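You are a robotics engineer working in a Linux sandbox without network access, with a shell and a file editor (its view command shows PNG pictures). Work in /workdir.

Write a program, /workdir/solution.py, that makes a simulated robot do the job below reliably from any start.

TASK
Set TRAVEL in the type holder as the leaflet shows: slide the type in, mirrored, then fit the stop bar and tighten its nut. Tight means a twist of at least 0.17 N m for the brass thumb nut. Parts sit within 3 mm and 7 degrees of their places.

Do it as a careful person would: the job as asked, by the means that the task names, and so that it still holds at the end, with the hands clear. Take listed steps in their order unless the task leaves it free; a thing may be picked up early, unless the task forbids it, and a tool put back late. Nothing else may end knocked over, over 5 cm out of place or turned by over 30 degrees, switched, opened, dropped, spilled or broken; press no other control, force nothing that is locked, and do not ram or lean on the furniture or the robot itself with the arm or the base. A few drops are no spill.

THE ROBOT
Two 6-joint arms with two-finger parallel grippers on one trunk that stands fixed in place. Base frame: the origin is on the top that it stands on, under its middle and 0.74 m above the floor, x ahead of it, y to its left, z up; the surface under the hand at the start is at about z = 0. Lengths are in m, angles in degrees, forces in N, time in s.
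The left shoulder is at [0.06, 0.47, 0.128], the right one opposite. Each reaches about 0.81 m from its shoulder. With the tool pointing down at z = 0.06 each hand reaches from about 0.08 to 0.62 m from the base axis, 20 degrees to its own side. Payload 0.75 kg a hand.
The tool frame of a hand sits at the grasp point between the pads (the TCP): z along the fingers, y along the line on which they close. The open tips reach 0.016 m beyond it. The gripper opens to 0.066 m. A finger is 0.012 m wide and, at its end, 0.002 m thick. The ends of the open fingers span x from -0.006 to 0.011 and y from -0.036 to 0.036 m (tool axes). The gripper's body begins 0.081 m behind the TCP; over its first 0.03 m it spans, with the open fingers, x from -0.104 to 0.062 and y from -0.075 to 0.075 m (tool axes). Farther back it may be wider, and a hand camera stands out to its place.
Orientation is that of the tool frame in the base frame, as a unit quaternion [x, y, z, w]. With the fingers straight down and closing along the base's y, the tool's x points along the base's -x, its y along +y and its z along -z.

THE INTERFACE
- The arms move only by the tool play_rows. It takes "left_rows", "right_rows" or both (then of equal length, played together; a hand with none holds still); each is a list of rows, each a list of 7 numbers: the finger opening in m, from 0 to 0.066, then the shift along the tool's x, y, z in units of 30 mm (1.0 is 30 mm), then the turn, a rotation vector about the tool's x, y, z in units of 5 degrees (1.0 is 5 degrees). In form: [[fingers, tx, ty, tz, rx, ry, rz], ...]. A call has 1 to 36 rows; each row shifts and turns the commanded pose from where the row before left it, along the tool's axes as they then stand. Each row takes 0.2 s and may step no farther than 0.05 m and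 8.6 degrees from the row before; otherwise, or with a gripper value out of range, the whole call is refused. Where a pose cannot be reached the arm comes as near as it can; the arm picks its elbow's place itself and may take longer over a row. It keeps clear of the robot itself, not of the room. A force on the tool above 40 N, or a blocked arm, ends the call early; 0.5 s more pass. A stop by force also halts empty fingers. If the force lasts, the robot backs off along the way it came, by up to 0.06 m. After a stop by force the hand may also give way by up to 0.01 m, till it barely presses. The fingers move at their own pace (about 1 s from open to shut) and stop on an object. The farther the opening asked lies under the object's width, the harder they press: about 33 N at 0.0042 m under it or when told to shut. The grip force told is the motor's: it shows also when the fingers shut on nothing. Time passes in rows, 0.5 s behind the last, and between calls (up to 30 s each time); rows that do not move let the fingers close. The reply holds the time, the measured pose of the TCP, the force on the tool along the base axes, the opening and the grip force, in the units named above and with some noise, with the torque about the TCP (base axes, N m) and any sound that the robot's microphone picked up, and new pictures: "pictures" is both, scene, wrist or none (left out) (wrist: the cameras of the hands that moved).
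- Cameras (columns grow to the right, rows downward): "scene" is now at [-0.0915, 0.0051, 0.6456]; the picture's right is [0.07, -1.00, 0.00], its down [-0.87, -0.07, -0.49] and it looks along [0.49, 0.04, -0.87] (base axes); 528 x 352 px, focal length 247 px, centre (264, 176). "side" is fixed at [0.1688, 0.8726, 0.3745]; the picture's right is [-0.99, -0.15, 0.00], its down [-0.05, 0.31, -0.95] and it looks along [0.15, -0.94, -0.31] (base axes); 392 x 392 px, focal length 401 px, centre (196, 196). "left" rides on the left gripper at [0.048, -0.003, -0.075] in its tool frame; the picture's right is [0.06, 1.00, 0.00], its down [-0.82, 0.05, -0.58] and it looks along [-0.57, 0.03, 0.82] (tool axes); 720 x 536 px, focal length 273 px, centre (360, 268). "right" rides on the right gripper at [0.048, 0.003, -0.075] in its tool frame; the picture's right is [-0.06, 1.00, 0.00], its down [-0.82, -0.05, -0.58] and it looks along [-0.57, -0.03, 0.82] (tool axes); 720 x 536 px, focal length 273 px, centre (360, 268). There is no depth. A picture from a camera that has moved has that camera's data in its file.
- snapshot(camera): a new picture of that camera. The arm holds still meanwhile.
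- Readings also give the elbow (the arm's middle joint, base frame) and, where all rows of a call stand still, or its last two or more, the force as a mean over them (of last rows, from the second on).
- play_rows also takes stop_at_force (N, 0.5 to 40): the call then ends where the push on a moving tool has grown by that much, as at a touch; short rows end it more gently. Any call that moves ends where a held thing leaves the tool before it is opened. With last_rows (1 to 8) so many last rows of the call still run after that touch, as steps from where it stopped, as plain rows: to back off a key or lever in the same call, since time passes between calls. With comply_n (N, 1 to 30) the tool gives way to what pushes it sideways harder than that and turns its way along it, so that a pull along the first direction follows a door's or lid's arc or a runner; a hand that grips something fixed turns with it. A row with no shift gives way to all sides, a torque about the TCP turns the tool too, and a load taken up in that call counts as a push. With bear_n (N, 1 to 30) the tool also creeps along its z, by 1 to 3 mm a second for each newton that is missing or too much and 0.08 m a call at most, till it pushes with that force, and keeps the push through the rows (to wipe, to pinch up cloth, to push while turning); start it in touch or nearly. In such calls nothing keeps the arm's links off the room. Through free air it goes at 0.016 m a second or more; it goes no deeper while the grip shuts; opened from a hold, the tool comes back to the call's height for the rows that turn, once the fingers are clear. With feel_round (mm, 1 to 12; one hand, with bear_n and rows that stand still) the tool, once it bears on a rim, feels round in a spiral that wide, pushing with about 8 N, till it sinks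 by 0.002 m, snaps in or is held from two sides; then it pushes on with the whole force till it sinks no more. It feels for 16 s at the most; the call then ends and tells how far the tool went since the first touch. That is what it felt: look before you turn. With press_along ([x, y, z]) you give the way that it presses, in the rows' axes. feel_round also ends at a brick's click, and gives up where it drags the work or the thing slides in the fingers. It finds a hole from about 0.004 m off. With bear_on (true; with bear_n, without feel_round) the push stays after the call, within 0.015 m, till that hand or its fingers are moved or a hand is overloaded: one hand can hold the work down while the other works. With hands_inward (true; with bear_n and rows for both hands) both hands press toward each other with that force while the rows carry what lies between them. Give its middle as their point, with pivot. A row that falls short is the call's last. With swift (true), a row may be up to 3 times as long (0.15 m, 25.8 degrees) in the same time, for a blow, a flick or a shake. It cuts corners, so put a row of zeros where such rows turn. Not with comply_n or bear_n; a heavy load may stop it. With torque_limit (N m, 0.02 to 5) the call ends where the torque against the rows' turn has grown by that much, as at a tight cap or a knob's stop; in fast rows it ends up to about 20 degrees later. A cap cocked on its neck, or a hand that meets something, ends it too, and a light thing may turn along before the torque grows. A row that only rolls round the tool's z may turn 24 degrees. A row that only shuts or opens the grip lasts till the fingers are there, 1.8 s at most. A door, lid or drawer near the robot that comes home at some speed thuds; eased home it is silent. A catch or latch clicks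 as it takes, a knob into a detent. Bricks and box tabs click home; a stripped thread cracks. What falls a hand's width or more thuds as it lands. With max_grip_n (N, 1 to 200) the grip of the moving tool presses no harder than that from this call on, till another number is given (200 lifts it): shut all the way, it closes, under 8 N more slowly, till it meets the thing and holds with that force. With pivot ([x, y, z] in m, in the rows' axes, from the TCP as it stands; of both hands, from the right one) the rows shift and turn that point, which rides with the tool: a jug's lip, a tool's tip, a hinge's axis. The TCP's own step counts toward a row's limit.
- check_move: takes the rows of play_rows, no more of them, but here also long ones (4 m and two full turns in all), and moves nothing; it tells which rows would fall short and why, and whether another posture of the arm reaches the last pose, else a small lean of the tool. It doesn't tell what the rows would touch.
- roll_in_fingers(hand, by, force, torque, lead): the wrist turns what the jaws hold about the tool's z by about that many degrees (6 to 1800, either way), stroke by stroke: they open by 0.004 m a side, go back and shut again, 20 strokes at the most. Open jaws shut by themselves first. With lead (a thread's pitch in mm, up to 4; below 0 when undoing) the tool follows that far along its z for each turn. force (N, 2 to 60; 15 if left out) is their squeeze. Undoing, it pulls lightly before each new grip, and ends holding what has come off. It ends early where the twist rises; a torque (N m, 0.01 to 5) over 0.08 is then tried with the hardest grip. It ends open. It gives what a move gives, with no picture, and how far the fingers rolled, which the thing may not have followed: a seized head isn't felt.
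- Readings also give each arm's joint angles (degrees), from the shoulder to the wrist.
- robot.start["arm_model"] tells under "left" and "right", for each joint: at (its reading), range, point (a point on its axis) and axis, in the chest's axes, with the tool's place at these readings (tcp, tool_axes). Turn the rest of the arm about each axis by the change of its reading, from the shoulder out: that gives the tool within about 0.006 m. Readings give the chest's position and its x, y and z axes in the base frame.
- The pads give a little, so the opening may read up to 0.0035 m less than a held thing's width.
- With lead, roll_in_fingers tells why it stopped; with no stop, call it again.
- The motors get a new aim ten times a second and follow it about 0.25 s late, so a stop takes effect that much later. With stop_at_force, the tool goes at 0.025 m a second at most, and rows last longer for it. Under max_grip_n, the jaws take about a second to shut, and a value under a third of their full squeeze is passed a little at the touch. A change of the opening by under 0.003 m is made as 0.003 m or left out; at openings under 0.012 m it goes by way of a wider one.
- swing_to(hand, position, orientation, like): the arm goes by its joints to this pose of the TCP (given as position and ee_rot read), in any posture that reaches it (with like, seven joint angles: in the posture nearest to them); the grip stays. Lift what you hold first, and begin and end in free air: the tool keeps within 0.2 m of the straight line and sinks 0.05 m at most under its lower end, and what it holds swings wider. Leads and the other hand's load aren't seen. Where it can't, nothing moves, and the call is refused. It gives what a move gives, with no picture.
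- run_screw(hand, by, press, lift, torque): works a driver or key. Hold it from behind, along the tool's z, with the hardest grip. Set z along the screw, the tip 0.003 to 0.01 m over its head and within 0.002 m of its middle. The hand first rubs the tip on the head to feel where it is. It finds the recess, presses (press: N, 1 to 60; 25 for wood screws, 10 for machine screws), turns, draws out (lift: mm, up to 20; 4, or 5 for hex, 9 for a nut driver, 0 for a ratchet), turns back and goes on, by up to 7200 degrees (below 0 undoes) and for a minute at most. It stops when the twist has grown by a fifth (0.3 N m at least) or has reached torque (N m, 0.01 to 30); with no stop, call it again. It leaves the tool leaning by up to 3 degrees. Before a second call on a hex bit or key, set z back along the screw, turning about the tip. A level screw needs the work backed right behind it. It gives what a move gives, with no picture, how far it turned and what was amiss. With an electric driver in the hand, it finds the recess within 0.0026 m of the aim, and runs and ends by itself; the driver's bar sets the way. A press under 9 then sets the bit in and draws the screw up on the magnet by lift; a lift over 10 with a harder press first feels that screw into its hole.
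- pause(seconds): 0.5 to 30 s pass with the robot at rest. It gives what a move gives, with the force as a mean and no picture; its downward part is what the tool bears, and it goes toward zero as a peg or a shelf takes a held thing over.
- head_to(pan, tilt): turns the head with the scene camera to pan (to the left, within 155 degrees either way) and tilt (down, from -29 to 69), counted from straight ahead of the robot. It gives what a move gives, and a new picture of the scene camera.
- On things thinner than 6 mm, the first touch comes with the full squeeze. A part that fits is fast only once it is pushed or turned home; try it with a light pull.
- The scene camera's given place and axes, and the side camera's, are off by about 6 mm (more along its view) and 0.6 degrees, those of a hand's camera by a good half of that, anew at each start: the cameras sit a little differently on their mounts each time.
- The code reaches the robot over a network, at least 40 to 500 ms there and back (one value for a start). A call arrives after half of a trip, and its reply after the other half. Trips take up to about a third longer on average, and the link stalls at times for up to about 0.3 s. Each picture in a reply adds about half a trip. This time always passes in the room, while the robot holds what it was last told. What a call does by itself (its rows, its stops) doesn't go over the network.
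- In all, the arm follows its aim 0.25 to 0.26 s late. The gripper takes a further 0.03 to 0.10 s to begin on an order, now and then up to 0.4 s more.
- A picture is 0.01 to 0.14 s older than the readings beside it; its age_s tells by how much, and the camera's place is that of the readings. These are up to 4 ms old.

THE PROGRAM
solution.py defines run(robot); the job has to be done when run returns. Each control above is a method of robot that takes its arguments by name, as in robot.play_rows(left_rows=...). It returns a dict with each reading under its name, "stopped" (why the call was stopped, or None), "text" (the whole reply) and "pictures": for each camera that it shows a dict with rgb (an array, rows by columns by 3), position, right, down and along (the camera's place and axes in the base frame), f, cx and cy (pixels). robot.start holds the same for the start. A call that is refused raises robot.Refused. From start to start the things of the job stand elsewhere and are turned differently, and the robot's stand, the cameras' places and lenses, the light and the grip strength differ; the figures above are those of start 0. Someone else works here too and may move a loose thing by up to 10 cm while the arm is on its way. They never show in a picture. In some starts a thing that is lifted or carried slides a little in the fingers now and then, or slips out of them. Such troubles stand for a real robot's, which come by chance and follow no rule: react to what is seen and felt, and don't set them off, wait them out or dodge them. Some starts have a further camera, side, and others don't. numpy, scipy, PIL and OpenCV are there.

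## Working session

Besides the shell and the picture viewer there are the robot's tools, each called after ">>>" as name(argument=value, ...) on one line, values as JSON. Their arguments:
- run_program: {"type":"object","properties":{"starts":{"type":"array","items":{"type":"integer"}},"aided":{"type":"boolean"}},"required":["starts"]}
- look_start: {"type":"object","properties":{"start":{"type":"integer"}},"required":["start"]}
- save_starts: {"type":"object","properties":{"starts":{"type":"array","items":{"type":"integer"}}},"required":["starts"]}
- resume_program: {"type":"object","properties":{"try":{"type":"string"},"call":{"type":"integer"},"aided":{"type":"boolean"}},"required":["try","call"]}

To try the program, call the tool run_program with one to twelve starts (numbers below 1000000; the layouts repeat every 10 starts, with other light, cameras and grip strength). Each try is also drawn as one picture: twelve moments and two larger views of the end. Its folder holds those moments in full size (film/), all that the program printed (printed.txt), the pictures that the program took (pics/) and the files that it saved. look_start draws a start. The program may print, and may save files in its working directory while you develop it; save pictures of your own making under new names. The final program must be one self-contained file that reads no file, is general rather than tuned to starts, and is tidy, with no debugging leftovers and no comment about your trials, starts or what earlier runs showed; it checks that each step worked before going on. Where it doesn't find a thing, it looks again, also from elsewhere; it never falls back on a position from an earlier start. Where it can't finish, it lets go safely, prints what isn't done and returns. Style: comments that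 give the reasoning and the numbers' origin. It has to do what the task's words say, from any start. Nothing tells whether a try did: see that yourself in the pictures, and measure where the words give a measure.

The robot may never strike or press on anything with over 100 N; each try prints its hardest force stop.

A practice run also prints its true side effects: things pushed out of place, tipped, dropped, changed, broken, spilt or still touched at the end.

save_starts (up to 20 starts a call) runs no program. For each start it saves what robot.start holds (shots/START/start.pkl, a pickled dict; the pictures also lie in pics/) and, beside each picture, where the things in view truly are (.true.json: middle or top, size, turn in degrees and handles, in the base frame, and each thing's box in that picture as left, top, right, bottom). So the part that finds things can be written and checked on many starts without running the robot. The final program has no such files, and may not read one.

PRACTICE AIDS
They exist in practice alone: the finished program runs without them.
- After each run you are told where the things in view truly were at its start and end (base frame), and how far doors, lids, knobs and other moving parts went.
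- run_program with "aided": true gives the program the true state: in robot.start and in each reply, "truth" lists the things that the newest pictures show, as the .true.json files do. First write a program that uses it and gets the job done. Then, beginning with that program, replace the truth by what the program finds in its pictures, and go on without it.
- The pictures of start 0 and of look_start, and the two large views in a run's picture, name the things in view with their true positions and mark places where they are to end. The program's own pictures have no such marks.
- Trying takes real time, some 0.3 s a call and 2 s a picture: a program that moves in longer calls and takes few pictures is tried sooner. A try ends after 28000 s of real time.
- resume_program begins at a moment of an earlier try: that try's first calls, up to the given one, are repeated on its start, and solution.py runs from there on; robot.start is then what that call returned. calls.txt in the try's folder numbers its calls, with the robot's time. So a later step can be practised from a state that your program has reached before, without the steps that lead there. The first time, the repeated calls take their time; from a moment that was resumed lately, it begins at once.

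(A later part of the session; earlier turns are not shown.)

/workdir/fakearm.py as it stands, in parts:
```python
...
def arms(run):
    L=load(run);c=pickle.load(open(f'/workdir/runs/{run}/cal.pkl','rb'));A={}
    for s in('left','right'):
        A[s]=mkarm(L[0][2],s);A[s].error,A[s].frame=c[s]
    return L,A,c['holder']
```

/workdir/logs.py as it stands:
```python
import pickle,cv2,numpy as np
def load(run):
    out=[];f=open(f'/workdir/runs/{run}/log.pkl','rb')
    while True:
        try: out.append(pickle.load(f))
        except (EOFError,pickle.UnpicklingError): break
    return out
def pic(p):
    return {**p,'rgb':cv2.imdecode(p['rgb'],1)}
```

>>> run_program(starts=[4,1,5,6,7,9], aided=true)

```text
start 4: the program ran to its end; ended at 1154 s after 493 calls; force stops 0; side effects: none; picture: runs/020_start4/film.png
truly, at the start (base frame, m): brass diamond ornament middle [0.321, 0.386, 0.014], turned -84.0 degrees; brass l letter middle [0.301, -0.08, 0.014], turned -88.0 degrees; brass e letter middle [0.327, 0.336, 0.014], turned -84.0 degrees; brass v letter middle [0.256, 0.379, 0.014], turned -84.0 degrees; brass a letter middle [0.245, -0.082, 0.014], turned -88.0 degrees; brass r letter middle [0.392, 0.343, 0.014], turned -84.0 degrees; brass t letter middle [0.387, 0.393, 0.014], turned -84.0 degrees; brass diamond ornament middle [0.357, -0.078, 0.014], turned -88.0 degrees; blank type spacer middle [0.247, -0.132, 0.014], turned -88.0 degrees; black stop bar middle [0.42, -0.101, 0.009], turned 2.0 degrees; brass thumb nut middle [0.363, -0.128, 0.012], turned -178.0 degrees; blue type tray middle [0.331, -0.104, 0.004], turned -88.0 degrees; brass p letter middle [0.303, -0.13, 0.014], turned -88.0 degrees; steel type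 holder middle [0.33, 0.132, 0.02], turned -90.0 degrees; brass k letter middle [0.261, 0.33, 0.014], turned -84.0 degrees; wooden ball bead middle [0.374, -0.243, 0.023], turned -90.0 degrees
truly, at the end (base frame, m): brass diamond ornament middle [0.329, 0.238, 0.024], turned -90.0 degrees; brass l letter middle [0.329, 0.223, 0.024], turned -90.0 degrees; brass e letter middle [0.329, 0.208, 0.024], turned -90.0 degrees; brass v letter middle [0.329, 0.19, 0.024], turned -90.0 degrees; brass a letter middle [0.329, 0.171, 0.024], turned -90.0 degrees; brass r letter middle [0.329, 0.152, 0.024], turned -90.0 degrees; brass t letter middle [0.329, 0.134, 0.024], turned -90.0 degrees; brass diamond ornament middle [0.329, 0.118, 0.024], turned -90.0 degrees; blank type spacer middle [0.329, 0.105, 0.024], turned -90.0 degrees; black stop bar middle [0.329, 0.091, 0.027], turned 91.0 degrees; brass thumb nut middle [0.348, 0.091, 0.039], turned -100.0 degrees; brass k letter middle [0.261, 0.33, 0.014], turned -84.0 degrees; green type tray middle [0.343, 0.363, 0.004], turned -84.0 degrees; pink saucer bead middle [0.23, -0.243, 0.016], turned -90.0 degrees; pink saucer bead middle [0.23, -0.315, 0.016], turned -90.0 degrees; teal drum bead middle [0.302, -0.243, 0.02], turned -90.0 degrees
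[ 1.86  0.81 -2.11] [ 2.28 -2.02  0.08] 1.0
 396    nut down [-0.26  0.29  1.01] [0.6, 0.4, 4.6]
 397    nut rolled -1.699449799127592 [-0.1, 0.5, 1.6] None
 398    nut pull 0.14297341113535111 -1.556476387992241 [0.3, -0.8, -13.9]
 402       track thumb nut [-0.78  0.92 -0.13] [-0.1  -0.01 -0.  ] 0.93
 408    stroke 37.0 36.9 True -178 0.07 24.400000000000002 [ 19.35 -42.17  43.35] None
 411       track thumb nut [-0.   -0.1  -0.26] [-0.08 -0.    0.  ] 0.96
 420    stroke 36.2 36.0 True -178 0.11 23.400000000000002 [ 19.8  -41.86  43.09] None
 423       track thumb nut [ 0.06  0.24 -0.12] [-0.07 -0.02  0.  ] 0.95
 430       settle 7 [-0.56 -0.18 -0.22] [-0.02 -0.23 -0.25]
 433    stroke 35.5 35.4 True -179 0.08 24.400000000000002 [ 19.62 -42.27  42.58] None
 436       track thumb nut [-0.25  0.17  0.22] [-0.09 -0.02 -0.  ] 0.94
 443    stroke 34.7 34.9 True -179 0.05 23.8 [ 19.54 -42.5   42.15] None
 446       track thumb nut [ 0.1  -0.17 -0.24] [-0.08 -0.02  0.  ] 0.94
 450    stroke 34.0 33.7 True -179 0.07 23.400000000000002 [ 17.88 -42.34  41.41] None
 453       track thumb nut [ 0.16  0.24 -0.4 ] [-0.07 -0.03  0.  ] 0.93
 457    stroke 33.2 32.8 True -179 0.07 24.400000000000002 [ 18.19 -42.37  39.5 ] None
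 460       track thumb nut [ 0.08 -0.1  -0.18] [-0.08 -0.03  0.  ] 0.95
 467    stroke 32.4 32.2 True -178 0.08 23.400000000000002 [ 18.89 -42.31  39.69] None
 470       track thumb nut [-0.06 -0.1  -0.46] [-0.07 -0.02  0.  ] 0.96
 473    stroke 31.7 31.2 False 53 -0.13 23.400000000000002 [ 19.25 -41.71  39.01] stopped in row 16 (left hand): the torque grew by the amount asked; the commanded pose is now the measured one
 475       track thumb nut [-0.24  0.5  -0.63] [-0.03  0.07  0.  ] 0.98
 486    tighten [0.06 0.04 0.05 0.02 0.02] [0.   0.   0.22 0.31 0.35] 0.293 22.8 None
 489       holder [-0.27  0.76] -0.07 0.73 173
 489    final ornament [ 0.2  -0.32 -0.04] 1.0
 489    final L [-0.19 -0.13 -0.05] 1.0
 489    final E [-0.49  0.18  0.64] 1.0
 489    final V [-0.28  0.26  0.5 ] 0.97
 489    final A [-0.47  0.73  0.83] 1.0
 490       holder [ 0.07 -0.28] -0.03 0.8 184
 490    final R [-0.3   0.58  0.37] 1.0
 490    final T [-0.44  0.32  0.79] 1.0
 491       holder [ 0.01 -0.3 ] 0.17 0.77 173
 491    final ornament [0.08 0.33 0.35] 1.0
 491    final spacer [-0.14  0.24  1.52] 1.0
 491    final stop bar [ 0.54 -0.51  1.6 ] 0.49
 491    final thumb nut [ 0.04 -0.06 -1.1 ] 0.95
TRAVEL is set, the stop bar is on and its nut is tight.
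cpu 38.050549446

start 1: the program ran to its end; ended at 1229 s after 521 calls; force stops 1, the hardest at 40 N; side effects: none; picture: runs/020_start1/film.png
truly, at the start (base frame, m): brass diamond ornament middle [0.284, 0.465, 0.014], turned -82.0 degrees; brass l letter middle [0.293, -0.053, 0.014], turned -83.0 degrees; brass e letter middle [0.291, 0.415, 0.014], turned -82.0 degrees; brass v letter middle [0.219, 0.455, 0.014], turned -82.0 degrees; brass a letter middle [0.238, -0.06, 0.014], turned -83.0 degrees; brass r letter middle [0.357, 0.424, 0.014], turned -82.0 degrees; brass t letter middle [0.35, 0.474, 0.014], turned -82.0 degrees; brass diamond ornament middle [0.349, -0.046, 0.014], turned -83.0 degrees; blank type spacer middle [0.244, -0.109, 0.014], turned -83.0 degrees; black stop bar middle [0.414, -0.063, 0.009], turned 7.0 degrees; brass thumb nut middle [0.359, -0.095, 0.012], turned -173.0 degrees; terrazzo candle base middle [0.33, -0.445, 0.064], turned -90.0 degrees; candle holder leaflet middle [0.605, -0.445, 0.133], turned -90.0 degrees; green saucer bead middle [0.446, -0.625, 0.016], turned -90.0 degrees; teal drum bead middle [0.374, -0.265, 0.02], turned -90.0 degrees; beeswax candle middle [0.374, -0.697, 0.051], turned -90.0 degrees
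truly, at the end (base frame, m): brass diamond ornament middle [0.331, 0.286, 0.024], turned -90.0 degrees; brass l letter middle [0.331, 0.271, 0.024], turned -90.0 degrees; brass e letter middle [0.331, 0.256, 0.024], turned -90.0 degrees; brass v letter middle [0.331, 0.238, 0.024], turned -91.0 degrees; brass a letter middle [0.331, 0.219, 0.024], turned -91.0 degrees; brass r letter middle [0.331, 0.2, 0.024], turned -91.0 degrees; brass t letter middle [0.331, 0.182, 0.024], turned -90.0 degrees; brass diamond ornament middle [0.331, 0.166, 0.024], turned -90.0 degrees; blank type spacer middle [0.331, 0.153, 0.024], turned -90.0 degrees; black stop bar middle [0.331, 0.139, 0.027], turned 90.0 degrees; brass thumb nut middle [0.35, 0.139, 0.039], turned -100.0 degrees; green type tray middle [0.307, 0.442, 0.004], turned -82.0 degrees; brass k letter middle [0.226, 0.406, 0.014], turned -82.0 degrees; wooden ball bead middle [0.302, -0.265, 0.023], turned -90.0 degrees; pink saucer bead middle [0.23, -0.265, 0.016], turned -90.0 degrees; teal drum bead middle [0.302, -0.193, 0.02], turned -90.0 degrees
170534433649 [2.1, -2.6, -16.3]
 418       track thumb nut [ 0.78 -1.36 -0.24] [-0.07  0.01  0.  ] 0.94
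 426    stroke 37.0 36.8 False -66 0.02 0.0 [ 21.74 -44.7   50.46] stopped in row 34 (left hand): the held thing left the tool; the commanded pose is now the measured one
 428       track thumb nut [ 0.    0.38 -0.04] [-0.1  -0.01  0.  ] 0.94
 436       settle 7 [-0.02  1.31 -0.33] [ 0.16  0.33 -0.04]
 439    stroke 36.6 36.5 True 180 0.06 23.8 [ 19.71 -42.01  43.01] None
 442       track thumb nut [ 0.09 -0.19 -0.2 ] [-0.1   0.01 -0.  ] 0.95
 448    stroke 35.8 35.6 True 179 0.07 23.400000000000002 [ 18.9  -42.03  42.91] None
 451       track thumb nut [ 0.04  0.62 -0.66] [-0.07  0.03  0.  ] 0.95
 460    stroke 35.0 34.4 True 179 0.02 24.299999999999997 [ 18.5  -42.67  42.12] None
 463       track thumb nut [ 0.16 -0.32 -0.12] [-0.1  0.   0. ] 0.98
 467    stroke 34.3 34.1 True 179 0.06 23.400000000000002 [ 19.13 -42.37  40.81] None
 470       track thumb nut [-0.08 -0.15 -0.49] [-0.09 -0.   -0.  ] 0.96
 475    stroke 33.5 33.0 True 179 0.05 23.400000000000002 [ 17.39 -42.39  41.63] None
 478       track thumb nut [-0.12 -0.01 -0.18] [-0.07  0.01  0.  ] 0.99
 484    stroke 32.7 32.6 True 180 0.08 23.400000000000002 [ 18.47 -42.31  40.61] None
 487       track thumb nut [-0.01  0.01 -0.17] [-0.05  0.02  0.  ] 0.95
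 492    stroke 32.0 31.8 True 180 0.08 24.1 [ 19.3  -42.35  42.02] None
 495       track thumb nut [ 0.06  0.03 -0.01] [-0.05  0.01 -0.  ] 0.93
 500    stroke 31.2 31.2 False -130 -0.0 0.0 [  6.99 -56.19  42.66] stopped in row 8 (left hand): the held thing left the tool; the commanded pose is now the measured one
 503       track thumb nut [-0.86  1.28  0.01] [-0.03  0.07  0.  ] 0.99
 514    tighten [0.02 0.03 0.   0.05 0.02] [0.   0.   0.25 0.25 0.32] 0.275 23.0 None
 517       holder [0.81 0.43] 0.01 0.74 185
 517    final ornament [-0.13 -0.15  0.38] 1.0
 517    final L [-0.11 -0.27  1.32] 1.0
 517    final E [-0.56 -0.03  1.46] 0.99
 517    final V [-0.11 -0.04  1.14] 1.0
 517    final A [-0.56  0.38  1.85] 0.98
 518       holder [-0.07 -0.03] -0.06 0.85 203
 518    final R [-0.2  -0.21  0.28] 1.0
 518    final T [-0.33 -0.57  0.83] 1.0
 519       holder [ 0.27 -0.21] -0.05 0.83 204
 519    final ornament [ 0.03 -0.8  -0.  ] 1.0
 519    final spacer [-0.24 -0.97  0.98] 1.0
 519    final stop bar [-1.15 -0.17  4.22] 0.53
 519    final thumb nut [-0.27 -0.23 -0.69] 0.99
TRAVEL is set, the stop bar is on and its nut is tight.
cpu 39.058122617

start 5: the program ran to its end; ended at 1248 s after 493 calls; force stops 0; side effects: none; picture: runs/020_start5/film.png
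truly, at the start (base frame, m): brass diamond ornament middle [0.305, 0.394, 0.014], turned -108.0 degrees; brass l letter middle [0.218, -0.062, 0.014], turned -87.0 degrees; brass e letter middle [0.289, 0.346, 0.014], turned -108.0 degrees; brass v letter middle [0.242, 0.414, 0.014], turned -108.0 degrees; brass a letter middle [0.162, -0.065, 0.014], turned -87.0 degrees; brass r letter middle [0.352, 0.326, 0.014], turned -108.0 degrees; brass t letter middle [0.368, 0.373, 0.014], turned -108.0 degrees; brass diamond ornament middle [0.274, -0.06, 0.014], turned -87.0 degrees; blank type spacer middle [0.164, -0.115, 0.014], turned -87.0 degrees; black stop bar middle [0.337, -0.082, 0.009], turned 3.0 degrees; brass thumb nut middle [0.28, -0.11, 0.012], turned -177.0 degrees; blue type tray middle [0.248, -0.086, 0.004], turned -87.0 degrees; brass p letter middle [0.22, -0.112, 0.014], turned -87.0 degrees; steel type holder middle [0.33, 0.132, 0.02], turned -90.0 degrees; teal drum bead middle [0.302, -0.243, 0.02], turned -90.0 degrees; green type tray middle [0.315, 0.364, 0.004], turned -108.0 degrees
truly, at the end (base frame, m): brass diamond ornament middle [0.33, 0.237, 0.024], turned -90.0 degrees; brass l letter middle [0.33, 0.222, 0.024], turned -90.0 degrees; brass e letter middle [0.329, 0.207, 0.024], turned -90.0 degrees; brass v letter middle [0.329, 0.189, 0.024], turned -90.0 degrees; brass a letter middle [0.33, 0.17, 0.024], turned -90.0 degrees; brass r letter middle [0.33, 0.151, 0.024], turned -90.0 degrees; brass t letter middle [0.329, 0.133, 0.024], turned -90.0 degrees; brass diamond ornament middle [0.33, 0.118, 0.024], turned -90.0 degrees; blank type spacer middle [0.329, 0.104, 0.024], turned -90.0 degrees; black stop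 bar middle [0.33, 0.09, 0.027], turned 90.0 degrees; brass thumb nut middle [0.349, 0.09, 0.039], turned -98.0 degrees; brass k letter middle [0.227, 0.367, 0.014], turned -108.0 degrees; green type tray middle [0.315, 0.364, 0.004], turned -108.0 degrees; pink saucer bead middle [0.23, -0.243, 0.016], turned -90.0 degrees; teal drum bead middle [0.302, -0.243, 0.02], turned -90.0 degrees; pink saucer bead middle [0.23, -0.315, 0.016], turned -90.0 degrees
, 7.7]
 384    nut rolled -0.4821394502777707 [-1.0, 1.4, 4.5] None
 385    nut pull 0.31772322223819316 -0.16441622803957756 [-0.8, -0.1, -13.7]
 389       track thumb nut [-0.63  0.32  0.09] [-0.1   0.02  0.  ] 0.95
 398    stroke 37.0 37.1 True 179 0.05 23.400000000000002 [ 17.25 -42.38  44.25] None
 401       track thumb nut [0.3  0.33 0.03] [-0.1   0.02 -0.  ] 0.91
 404    stroke 36.2 36.3 True 179 0.05 23.400000000000002 [ 16.85 -42.47  43.19] None
 407       track thumb nut [-0.23 -0.27 -0.1 ] [-0.09  0.04 -0.  ] 0.94
 413    stroke 35.5 35.4 True 180 -0.01 24.299999999999997 [ 18.94 -42.18  42.81] None
 416       track thumb nut [-0.02 -0.23  0.19] [-0.08  0.02  0.  ] 0.94
 423       settle 7 [ 0.17 -0.4  -0.64] [ 0.03 -0.07 -0.04]
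 426    stroke 34.7 34.9 True 180 0.07 23.400000000000002 [ 20.31 -41.93  41.62] None
 429       track thumb nut [0.04 0.27 0.  ] [-0.06  0.06 -0.  ] 0.89
 436    stroke 33.9 33.9 True 180 0.04 24.2 [ 19.18 -42.27  41.76] None
 439       track thumb nut [-0.1   0.02  0.28] [-0.07  0.04 -0.  ] 0.93
 447       settle 7 [-0.83  1.06 -0.93] [ 0.27  0.01 -0.05]
 450    stroke 33.2 33.5 True 179 0.06 23.400000000000002 [ 19.79 -42.56  41.64] None
 453       track thumb nut [ 0.02 -0.31  0.48] [-0.07  0.03 -0.  ] 0.89
 457    stroke 32.4 32.9 True 179 0.02 24.299999999999997 [ 19.73 -42.22  38.42] None
 460       track thumb nut [0.13 0.05 0.54] [-0.11  0.02 -0.  ] 0.98
 466    stroke 31.7 32.2 False 180 0.1 24.0 [ 13.82 -42.47  38.45] stopped in row 26 (left hand): the torque grew by the amount asked; the commanded pose is now the measured one
 469       track thumb nut [-0.63  0.35  0.61] [-0.04  0.07  0.  ] 0.98
 477       settle 7 [-0.35  0.37  0.33] [ 0.04  0.09 -0.13]
 486    tighten [0.03 0.02 0.02 0.   0.02] [0.   0.   0.23 0.32 0.31] 0.285 23.0 None
 489       holder [0.79 1.03] -0.2 0.67 154
 489    final ornament [ 0.23 -0.18 -0.08] 1.0
 489    final L [-0.44 -0.17  0.72] 1.0
 489    final E [-0.66  0.24  1.  ] 1.0
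 489    final V [-0.61  0.38  0.76] 0.99
 489    final A [-0.21  0.82  0.75] 0.99
 490       holder [ 0.13 -0.25] 0.07 0.8 200
 490    final R [-0.12  0.53  1.12] 1.0
 490    final T [-0.7   0.46  1.51] 0.99
 491       holder [ 0.03 -0.17] -0.07 0.81 196
 491    final ornament [0.26 0.88 0.33] 1.0
 491    final spacer [-0.46 -0.22  1.38] 1.0
 491    final stop bar [0.33 0.09 1.71] 0.51
 491    final thumb nut [-0.56 -0.12  0.19] 0.98
TRAVEL is set, the stop bar is on and its nut is tight.
cpu 38.419743887

start 6: the program ran to its end; ended at 1013 s after 455 calls; force stops 0; side effects: none; picture: runs/020_start6/film.png
truly, at the start (base frame, m): brass diamond ornament middle [0.284, 0.42, 0.014], turned -80.0 degrees; brass l letter middle [0.211, -0.037, 0.014], turned -71.0 degrees; brass e letter middle [0.293, 0.37, 0.014], turned -80.0 degrees; brass v letter middle [0.219, 0.408, 0.014], turned -80.0 degrees; brass a letter middle [0.159, -0.056, 0.014], turned -71.0 degrees; brass r letter middle [0.358, 0.382, 0.014], turned -80.0 degrees; brass t letter middle [0.349, 0.431, 0.014], turned -80.0 degrees; brass diamond ornament middle [0.264, -0.019, 0.014], turned -71.0 degrees; blank type spacer middle [0.175, -0.103, 0.014], turned -71.0 degrees; black stop bar middle [0.331, -0.022, 0.009], turned 19.0 degrees; brass thumb nut middle [0.285, -0.065, 0.012], turned -161.0 degrees; terrazzo candle base middle [0.33, -0.445, 0.064], turned -90.0 degrees; candle holder leaflet middle [0.605, -0.445, 0.133], turned -90.0 degrees; green saucer bead middle [0.446, -0.625, 0.016], turned -90.0 degrees; teal drum bead middle [0.374, -0.265, 0.02], turned -90.0 degrees; beeswax candle middle [0.374, -0.697, 0.051], turned -90.0 degrees
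truly, at the end (base frame, m): brass diamond ornament middle [0.33, 0.287, 0.024], turned -90.0 degrees; brass l letter middle [0.329, 0.272, 0.024], turned -90.0 degrees; brass e letter middle [0.329, 0.257, 0.024], turned -90.0 degrees; brass v letter middle [0.329, 0.239, 0.024], turned -90.0 degrees; brass a letter middle [0.329, 0.22, 0.024], turned -90.0 degrees; brass r letter middle [0.329, 0.201, 0.024], turned -90.0 degrees; brass t letter middle [0.329, 0.183, 0.024], turned -90.0 degrees; brass diamond ornament middle [0.329, 0.168, 0.024], turned -90.0 degrees; blank type spacer middle [0.329, 0.155, 0.024], turned -90.0 degrees; black stop bar middle [0.329, 0.139, 0.027], turned 90.0 degrees; brass thumb nut middle [0.348, 0.14, 0.039], turned -61.0 degrees; green type tray middle [0.308, 0.398, 0.004], turned -80.0 degrees; brass k letter middle [0.228, 0.359, 0.014], turned -80.0 degrees; pink saucer bead middle [0.23, -0.265, 0.016], turned -90.0 degrees; wooden ball bead middle [0.302, -0.265, 0.023], turned -90.0 degrees; pink saucer bead middle [0.23, -0.193, 0.016], turned -90.0 degrees
 0.99
 360    width -0.2 26.3
 362       holder [-0.14 -0.04] -0.03 0.72 138
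 362       track thumb nut [-0.81 -0.41  1.37] [ 1.47  1.03 -0.03] 0.94
 363       track thumb nut [-0.52  0.27  0.56] [ 1.03  0.66 -0.01] 0.94
 365    nut down [ 0.44 -0.71 -0.73] [-2.3, 2.4, 11.3]
 366    nut rolled -1.5506473663524574 [-2.3, 1.4, 3.9] None
 367    nut pull 0.29879358071151785 -1.2518537856409395 [1.2, -3.6, -11.5]
 371       track thumb nut [-0.31  0.04 -0.44] [-0.03  0.04  0.  ] 0.95
 376    stroke 37.0 36.6 True -179 0.07 23.5 [ 19.77 -42.52  41.47] None
 379       track thumb nut [-0.26 -0.23 -0.6 ] [-0.09  0.05  0.  ] 0.96
 383    stroke 36.2 35.6 True -180 0.06 23.5 [ 17.71 -42.33  43.19] None
 386       track thumb nut [-0.07  0.3  -0.5 ] [-0.01  0.05 -0.  ] 0.94
 391    stroke 35.5 35.0 True -179 0.06 23.5 [ 18.45 -42.89  41.88] None
 394       track thumb nut [ 0.2  -0.21 -0.08] [-0.07  0.03 -0.  ] 0.98
 397    stroke 34.7 34.6 True -179 0.09 23.5 [ 18.33 -42.51  41.17] None
 400       track thumb nut [-0.05 -0.05 -0.31] [-0.07  0.07 -0.  ] 0.9
 404    stroke 33.9 33.6 True -179 0.01 24.299999999999997 [ 20.15 -42.6   39.72] None
 407       track thumb nut [ 0.26  0.04 -0.14] [-0.06  0.05  0.  ] 0.96
 410    stroke 33.2 33.0 True -179 0.06 23.5 [ 19.56 -42.42  40.01] None
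 413       track thumb nut [-0.03 -0.17 -0.3 ] [-0.07  0.04 -0.  ] 0.94
 421       settle 7 [-0.07  0.03 -0.35] [ 0.1  -0.05  0.12]
 424    stroke 32.4 32.1 True -179 0.02 23.5 [ 19.76 -42.34  38.53] None
 427       track thumb nut [-0.58  0.31  0.03] [-0.06  0.04 -0.  ] 0.93
 436    stroke 31.7 31.7 True -179 0.11 24.299999999999997 [ 18.2  -42.49  38.09] None
 439       track thumb nut [-0.78  0.13  0.53] [-0.01  0.1  -0.  ] 0.98
 448    tighten [0.02 0.01 0.03 0.01 0.03] [0.   0.   0.25 0.26 0.32] 0.274 23.2 None
 451       holder [0.77 1.12] -0.32 0.74 178
 451    final ornament [ 0.31 -0.4   0.27] 1.0
 451    final L [-0.54 -0.29  0.59] 1.0
 451    final E [-0.56  0.08  0.89] 0.98
 451    final V [-0.08  0.16  0.45] 0.99
 451    final A [-0.48  0.68  1.28] 0.98
 452       holder [ 0.17 -0.44] -0.03 0.79 199
 452    final R [-0.5   0.54  0.68] 1.0
 452    final T [-0.74  0.39  1.37] 1.0
 453       holder [0.1  0.17] 0.0 0.81 199
 453    final ornament [0.32 0.66 0.4 ] 1.0
 453    final spacer [-0.31  0.56  1.68] 1.0
 453    final stop bar [ 0.31 -0.77  1.56] 0.62
 453    final thumb nut [-0.68 -0.23  0.16] 0.98
TRAVEL is set, the stop bar is on and its nut is tight.
cpu 39.2729891

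start 7: the program ran to its end; ended at 363 s after 158 calls; force stops 0; side effects: none; picture: runs/020_start7/film.png
truly, at the start (base frame, m): brass diamond ornament middle [0.261, 0.401, 0.014], turned -103.0 degrees; brass l letter middle [0.264, -0.064, 0.014], turned -86.0 degrees; brass e letter middle [0.25, 0.352, 0.014], turned -103.0 degrees; brass v letter middle [0.197, 0.416, 0.014], turned -103.0 degrees; brass a letter middle [0.208, -0.067, 0.014], turned -86.0 degrees; brass r letter middle [0.314, 0.338, 0.014], turned -103.0 degrees; brass t letter middle [0.325, 0.386, 0.014], turned -103.0 degrees; brass diamond ornament middle [0.32, -0.06, 0.014], turned -86.0 degrees; blank type spacer middle [0.211, -0.117, 0.014], turned -86.0 degrees; black stop bar middle [0.383, -0.081, 0.009], turned 4.0 degrees; brass thumb nut middle [0.327, -0.11, 0.012], turned -176.0 degrees; terrazzo candle base middle [0.33, -0.495, 0.064], turned -90.0 degrees; candle holder leaflet middle [0.605, -0.495, 0.133], turned -90.0 degrees; teal drum bead middle [0.374, -0.315, 0.02], turned -90.0 degrees; purple drum bead middle [0.446, -0.315, 0.02], turned -90.0 degrees; wooden ball bead middle [0.302, -0.315, 0.023], turned -90.0 degrees
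truly, at the end (base frame, m): brass diamond ornament middle [0.33, 0.236, 0.024], turned -90.0 degrees; brass l letter middle [0.33, 0.222, 0.024], turned -90.0 degrees; brass e letter middle [0.33, 0.206, 0.024], turned -90.0 degrees; brass v letter middle [0.197, 0.416, 0.014], turned -103.0 degrees; brass a letter middle [0.208, -0.067, 0.014], turned -86.0 degrees; brass r letter middle [0.314, 0.338, 0.014], turned -103.0 degrees; brass t letter middle [0.325, 0.386, 0.014], turned -103.0 degrees; brass diamond ornament middle [0.32, -0.06, 0.014], turned -86.0 degrees; blank type spacer middle [0.211, -0.117, 0.014], turned -86.0 degrees; black stop bar middle [0.383, -0.081, 0.009], turned 4.0 degrees; brass thumb nut middle [0.327, -0.11, 0.012], turned -176.0 degrees; green type tray middle [0.274, 0.373, 0.004], turned -103.0 degrees; brass k letter middle [0.186, 0.367, 0.014], turned -103.0 degrees; pink saucer bead middle [0.23, -0.243, 0.016], turned -90.0 degrees; teal drum bead middle [0.302, -0.243, 0.02], turned -90.0 degrees; pink saucer bead middle [0.23, -0.315, 0.016], turned -90.0 degrees
bow: [0.159, 0.3621,
 131       holder [-0.  -0.1] 0.01 0.93 243
 132       holder [-0.63 -0.17] 0.08 0.86 224
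 140 found V [195.64 416.99   4.42] -13 1.0
Trying again, as neither hand reaches the V.
 140    TROUBLE neither hand reaches the V left [229.9  440.26 129.35] 65.9 time: 299.6
left_position: [0.2318, 0.4359, 0.1461]
left_ee_rot: [0.698, 0.716, -0.007, 0.009]
left_contact_force: [2.0, -0.6, 1.3]
left_wrist_torque: [0.02, -0.04, 0.06]
left_width: 0.0659
left_grip_force: 0.0
left_joint angles: [9.9, -34.1, 0.0, 136.4, 1.2, 77.4, -78.9]
left_elbow: [-0.057, 0.49, 
 142       holder [ 0.03 -0.07] -0.0 0.93 243
 143       holder [0.25 0.13] -0.02 0.92 240
 144 found V [195.67 416.9    4.18] -13 1.0
Trying again, as neither hand reaches the V.
 144    TROUBLE neither hand reaches the V left [229.46 430.9  130.73] 65.9 time: 313.9
left_position: [0.2312, 0.4262, 0.1474]
left_ee_rot: [0.696, 0.718, -0.001, 0.005]
left_contact_force: [2.1, -1.0, 0.3]
left_wrist_torque: [0.01, -0.06, 0.03]
left_width: 0.0659
left_grip_force: 0.1
left_joint angles: [14.0, -33.9, 0.0, 136.0, 0.3, 77.5, -74.4]
left_elbow: [-0.054, 0.498
 146       holder [-0.05 -0.17] 0.03 0.92 239
 147       holder [-0.32  0.45] 0.08 0.88 229
 148 found V [195.71 416.82   4.53] -13 0.99
Trying again, as neither hand reaches the V.
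 148    TROUBLE neither hand reaches the V left [229.74 419.65 128.36] 65.9 time: 328.0
left_position: [0.2315, 0.4149, 0.145]
left_ee_rot: [0.696, 0.718, -0.004, 0.002]
left_contact_force: [1.5, -1.7, 0.3]
left_wrist_torque: [-0.04, -0.05, 0.02]
left_width: 0.0659
left_grip_force: 0.1
left_joint angles: [17.3, -32.7, 0.0, 135.8, 0.5, 77.0, -71.1]
left_elbow: [-0.0469, 0.50
 150       holder [-0.   -0.09] 0.01 0.92 241
 151       holder [0.22 0.  ] 0.03 0.87 228
 152 found V [195.73 416.85   4.02] -13 1.0
Trying again, as neither hand reaches the V.
 152    TROUBLE neither hand reaches the V left [232.08 410.59 129.93] 65.9 time: 342.1
left_position: [0.2337, 0.4059, 0.1466]
left_ee_rot: [0.696, 0.718, -0.004, 0.006]
left_contact_force: [1.6, -2.2, 1.3]
left_wrist_torque: [0.02, -0.05, 0.02]
left_width: 0.0659
left_grip_force: 0.0
left_joint angles: [19.5, -32.0, 0.0, 135.0, 0.7, 76.6, -68.8]
left_elbow: [-0.042, 0.506
 154       holder [-0.03  0.03] -0.01 0.95 247
 155       holder [0.33 0.01] 0.06 0.9 236
 156 found V [195.64 416.46   4.09] -13 1.0
Stopped, as neither hand reaches the V.
Not done: V, A, R, T, ornament, spacer, stop bar, thumb nut.
cpu 30.92768392

start 9: the program ran to its end; ended at 1163 s after 561 calls; force stops 0; side effects: none; picture: runs/020_start9/film.png
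truly, at the start (base frame, m): brass diamond ornament middle [0.296, 0.447, 0.014], turned -107.0 degrees; brass l letter middle [0.289, -0.034, 0.014], turned -83.0 degrees; brass e letter middle [0.281, 0.399, 0.014], turned -107.0 degrees; brass v letter middle [0.233, 0.467, 0.014], turned -107.0 degrees; brass a letter middle [0.233, -0.041, 0.014], turned -83.0 degrees; brass r letter middle [0.344, 0.38, 0.014], turned -107.0 degrees; brass t letter middle [0.359, 0.427, 0.014], turned -107.0 degrees; brass diamond ornament middle [0.344, -0.027, 0.014], turned -83.0 degrees; blank type spacer middle [0.24, -0.09, 0.014], turned -83.0 degrees; black stop bar middle [0.409, -0.044, 0.009], turned 7.0 degrees; brass thumb nut middle [0.355, -0.076, 0.012], turned -173.0 degrees; brass p letter middle [0.295, -0.083, 0.014], turned -83.0 degrees; blue type tray middle [0.321, -0.055, 0.004], turned -83.0 degrees; teal drum bead middle [0.302, -0.193, 0.02], turned -90.0 degrees; steel type holder middle [0.33, 0.182, 0.02], turned -90.0 degrees; pink saucer bead middle [0.23, -0.193, 0.016], turned -90.0 degrees
truly, at the end (base frame, m): brass diamond ornament middle [0.336, 0.276, 0.024], turned -87.0 degrees; brass l letter middle [0.336, 0.261, 0.024], turned -87.0 degrees; brass e letter middle [0.337, 0.246, 0.024], turned -87.0 degrees; brass v letter middle [0.338, 0.229, 0.024], turned -87.0 degrees; brass a letter middle [0.339, 0.209, 0.024], turned -87.0 degrees; brass r letter middle [0.34, 0.19, 0.024], turned -87.0 degrees; brass t letter middle [0.341, 0.173, 0.024], turned -87.0 degrees; brass diamond ornament middle [0.341, 0.157, 0.024], turned -87.0 degrees; blank type spacer middle [0.342, 0.144, 0.024], turned -87.0 degrees; black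 stop bar middle [0.343, 0.129, 0.027], turned 93.0 degrees; brass thumb nut middle [0.362, 0.13, 0.039], turned -103.0 degrees; brass k letter middle [0.218, 0.419, 0.014], turned -107.0 degrees; green type tray middle [0.307, 0.418, 0.004], turned -107.0 degrees; pink saucer bead middle [0.23, -0.265, 0.016], turned -90.0 degrees; wooden ball bead middle [0.302, -0.265, 0.023], turned -90.0 degrees; pink saucer bead middle [0.23, -0.193, 0.016], turned -90.0 degrees
98 -42.31  41.72] None
 493       track thumb nut [ 0.17  0.24 -0.32] [-0.07  0.02  0.  ] 0.93
 498    stroke 33.7 33.3 True -179 0.06 23.400000000000002 [ 16.85 -42.51  40.87] None
 501       track thumb nut [-0.1   0.04 -0.42] [-0.06  0.    0.  ] 0.98
 507    stroke 32.9 32.5 True -179 0.1 24.299999999999997 [ 19.36 -42.62  40.87] None
 510       track thumb nut [ 0.09 -0.33 -0.24] [-0.06  0.    0.  ] 0.99
 518    stroke 32.1 31.9 True -178 0.18 24.0 [ 18.86 -42.43  40.35] None
 521       track thumb nut [ 0.18 -0.05 -0.31] [-0.08 -0.01  0.  ] 0.99
 525    stroke 31.4 31.1 False -40 -0.06 0.0 [ 18.79 -37.81  40.58] stopped in row 31 (left hand): the held thing left the tool; the commanded pose is now the measured one
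 527       track thumb nut [ 0. -0.  0.] [ 0.  0. -0.] 0
Trying again, as the thumb nut is not where it should be.
 527    TROUBLE the thumb nut is not where it should be left [357.89 134.59  41.86] 38.1 time: 1102.2
left_position: [0.352, 0.1409, 0.0603]
left_ee_rot: [-0.26, 0.965, 0.002, -0.022]
left_contact_force: [3.4, -4.3, -0.9]
left_wrist_torque: [0.03, 0.01, -0.04]
left_width: 0.0381
left_grip_force: 0.4
left_joint angles: [47.4, 22.8, 0.0, 91.2, 2.4, 67.5, 76.6]
left_elbow: [0.176, 0.3441, 
 530       holder [-0.1   0.06] -0.03 0.9 236
 531       holder [ 0.03 -0.52] -0.04 0.86 224
 532 found thumb nut [372.34 134.29  34.43] 0 1.0
 534       track thumb nut [-0.29 -0.84 -3.35] [-0.07  0.02  0.  ] 0.96
 539    stroke 34.4 31.1 False 84 -0.08 23.400000000000002 [ 18.79 -43.96  41.68] stopped in row 9 (left hand): the torque grew by the amount asked; the commanded pose is now the measured one
 541       track thumb nut [-0.92  0.09  0.17] [-0.04  0.08 -0.  ] 0.99
 554    tighten [0.06 0.04 0.07 0.02 0.05] [0.   0.   0.1  0.12 0.27 0.31 0.35] 0.314 22.8 None
 557       holder [0.86 1.1 ] -0.01 0.77 189
 557    final ornament [ 0.04 -0.32 -0.22] 1.0
 557    final L [-0.53 -0.21  0.2 ] 1.0
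 557    final E [-0.49  0.16  0.6 ] 1.0
 557    final V [-0.49  0.27  0.31] 0.98
 557    final A [-0.74  0.8   1.03] 0.98
 558       holder [ 0.25 -0.3 ] -0.03 0.79 189
 558    final R [-0.14  0.62  0.57] 1.0
 558    final T [-0.57  0.53  0.89] 0.99
 559       holder [-0.2  -0.37] -0.06 0.78 191
 559    final ornament [-0.04  0.78  0.07] 1.0
 559    final spacer [-0.36  0.8   0.88] 1.0
 559    final stop bar [ 0.51 -0.12  1.22] 0.53
 559    final thumb nut [-0.43 -0.16 -0.45] 0.98
TRAVEL is set, the stop bar is on and its nut is tight.
cpu 38.941728427
```

```bash
cd /workdir && grep -h -B6 -A2 "TROUBLE" runs/020_start[14569]/printed.txt | grep -v "^left_" | cut -c1-200; grep -n "nut" runs/020_start1/printed.txt | head -20 | cut -c1-200; python - <<'EOF'
from fakearm import *
L,A,H=arms('020_start7');print(np.degrees(A['left'].limits))
for r in('020_start1','020_start9','020_start5'):
  for i,(n,k,o,t) in enumerate(load(r)):
    if o.get('stopped'): print(r,i,o['stopped'],o['left_contact_force'],o['left_wrist_torque'],{a:b for a,b in k.items() if 'rows' not in a},len(k.get('left_rows',[])))
EOF
```

```text
 369       track thumb nut [ 0.41 -0.28  0.08] [-0.27 -0.63 -0.  ] 1.0
 372    down [-0.48  0.63 -0.26]
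 377    look left thumb nut [-0.36  0.32 -0.06] -0.3 0.98
 378       track thumb nut [ 0.57  0.31 -1.14] [0.   0.02 0.  ] 0.94
 380    width -1.0 32.8
Trying again, as the left arm was stopped: stopped in row 5 (left hand): the held thing left the tool; the commanded pose is now the measured one.
 382    TROUBLE the left arm was stopped: stopped in row 5 (left hand): the held thing left the tool; the commanded pose is now the measured one left [320.9   85.19  61.36] 0.0 time: 781.7
--
  96       track L [-0.54  0.11  0.32] [ 0.01 -0.01 -0.03] 0.98
  96    push 0.5 -0.11 [-0.4  -0.29 -0.11] [2.2, -3.6, -1.2]
  97 == E
  99    look left E [-0.26 -0.05 -0.7 ] 0.0 1.0
 100       track E [-0. -0.  0.] [-0. -0. -0.] 0
Trying again, as the E is not where it should be.
 100    TROUBLE the E is not where it should be left [290.88 372.57  28.55] 27.5 time: 236.5
--
 229       track R [-0.59 -0.53  0.24] [ 0.04 -0.01  0.09] 0.9
 236       holder [-0.05  0.05] 0.15 0.76 107
 236       track R [0.12 0.23 0.14] [0.01 0.01 0.23] 0.98
 236    push 0.5 -0.23 [-0.14 -0.13 -0.23] [2.5, -3.9, -1.4]
 237 == T
Trying again, as the T is not where it was.
 239    TROUBLE the T is not where it was left [366.94 429.89  61.81] 35.1 time: 430.3
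--
 510       track thumb nut [ 0.09 -0.33 -0.24] [-0.06  0.    0.  ] 0.99
 518    stroke 32.1 31.9 True -178 0.18 24.0 [ 18.86 -42.43  40.35] None
 521       track thumb nut [ 0.18 -0.05 -0.31] [-0.08 -0.01  0.  ] 0.99
 525    stroke 31.4 31.1 False -40 -0.06 0.0 [ 18.79 -37.81  40.58] stopped in row 31 (left hand): the held thing left the tool; the commanded pose is now the measured one
 527       track thumb nut [ 0. -0.  0.] [ 0.  0. -0.] 0
Trying again, as the thumb nut is not where it should be.
 527    TROUBLE the thumb nut is not where it should be left [357.89 134.59  41.86] 38.1 time: 1102.2
13:  27 found thumb nut [349.55 -98.48   4.32] 0 1.0
152: 359 == thumb nut
153: 361    look right thumb nut [-0.19 -1.04 -1.2 ] 0.0 1.0
154: 362       track thumb nut [-0.   -0.27 -0.83] [-0.02 -0.07  0.  ] 1.0
157: 369       track thumb nut [ 0.41 -0.28  0.08] [-0.27 -0.63 -0.  ] 1.0
159: 377    look left thumb nut [-0.36  0.32 -0.06] -0.3 0.98
160: 378       track thumb nut [ 0.57  0.31 -1.14] [0.   0.02 0.  ] 0.94
174: 387 found thumb nut [319.79  81.6   11.7 ] 0 0.96
175: 388    look left thumb nut [-0.57  0.47  1.68] 0.0 1.0
176: 389       track thumb nut [ 0.49 -0.07 -1.24] [0.03 0.05 0.  ] 0.98
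179: 394       track thumb nut [-1.4   0.01  1.55] [ 0.83  1.14 -0.06] 0.91
180: 395       track thumb nut [-1.66  0.09  1.61] [ 0.48  2.44 -0.02] 0.94
181: 398    nut down [-0.3   0.73 -3.45] [-1.0, 1.6, 8.6]
182: 399    nut rolled 1.2424284109348918 [1.5, -1.4, 2.4] stopped in row 9 (left hand): the force on the tool passed its limit at 40 N (the readings are from after the stop); the commanded pose is no
183: 400    nut pull 6.778093782015617 8.020522192950509 [-0.4, -0.7, -2.2]
185: 402       track thumb nut [ 0.36 -0.18 -0.51] [-1.16  2.07  0.04] 0.94
186: 403       track thumb nut [ 0.33 -0.17 -0.45] [-0.68 -0.02  0.  ] 0.97
188: 412    nut down [-0.79  2.34 -1.52] [2.2, -3.2, 4.9]
189: 413    nut rolled 0.7758136395910711 [0.3, -1.2, 0.5] None
190: 414    nut pull 0.4087034138522938 1.1845170534433649 [2.1, -2.6, -16.3]
[[-175.  175.]
 [-104.   70.]
 [   2.  178.]
 [-175.  175.]
 [-105.  126.]
 [-175.  175.]]
020_start1 382 stopped in row 5 (left hand): the held thing left the tool; the commanded pose is now the measured one [1.4, -1.6, -0.4] [0.03, 0.08, 0.0] {'pictures': 'wrist'} 21
020_start1 399 stopped in row 9 (left hand): the force on the tool passed its limit at 40 N (the readings are from after the stop); the commanded pose is now the measured one [1.5, -1.4, 2.4] [0.13, 0.11, -0.01] {'pictures': 'none'} 35
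020_start1 426 stopped in row 34 (left hand): the held thing left the tool; the commanded pose is now the measured one [-0.6, 0.4, 0.4] [-0.02, 0.06, 0.02] {'pictures': 'none', 'torque_limit': 0.11} 36
020_start1 500 stopped in row 8 (left hand): the held thing left the tool; the commanded pose is now the measured one [0.3, -1.4, -0.5] [0.02, 0.07, 0.0] {'pictures': 'none', 'torque_limit': 0.11} 26
020_start9 432 stopped in row 13 (left hand): the torque grew by the amount asked; the commanded pose is now the measured one [-0.4, 0.6, -0.7] [-0.04, -0.02, -0.07] {'pictures': 'none', 'torque_limit': 0.11} 36
020_start9 444 stopped in row 21 (left hand): the torque grew by the amount asked; the commanded pose is now the measured one [0.4, 0.4, -1.4] [-0.07, -0.12, -0.07] {'pictures': 'none', 'torque_limit': 0.11} 36
020_start9 525 stopped in row 31 (left hand): the held thing left the tool; the commanded pose is now the measured one [-1.3, 1.5, -0.2] [-0.01, -0.04, -0.06] {'pictures': 'none', 'torque_limit': 0.11} 36
020_start9 539 stopped in row 9 (left hand): the torque grew by the amount asked; the commanded pose is now the measured one [-1.2, 0.3, -1.1] [-0.07, -0.02, -0.08] {'pictures': 'none', 'torque_limit': 0.11} 36
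020_start5 466 stopped in row 26 (left hand): the torque grew by the amount asked; the commanded pose is now the measured one [-0.8, 1.5, 2.5] [0.03, -0.09, 0.09] {'pictures': 'none', 'torque_limit': 0.11} 26
```

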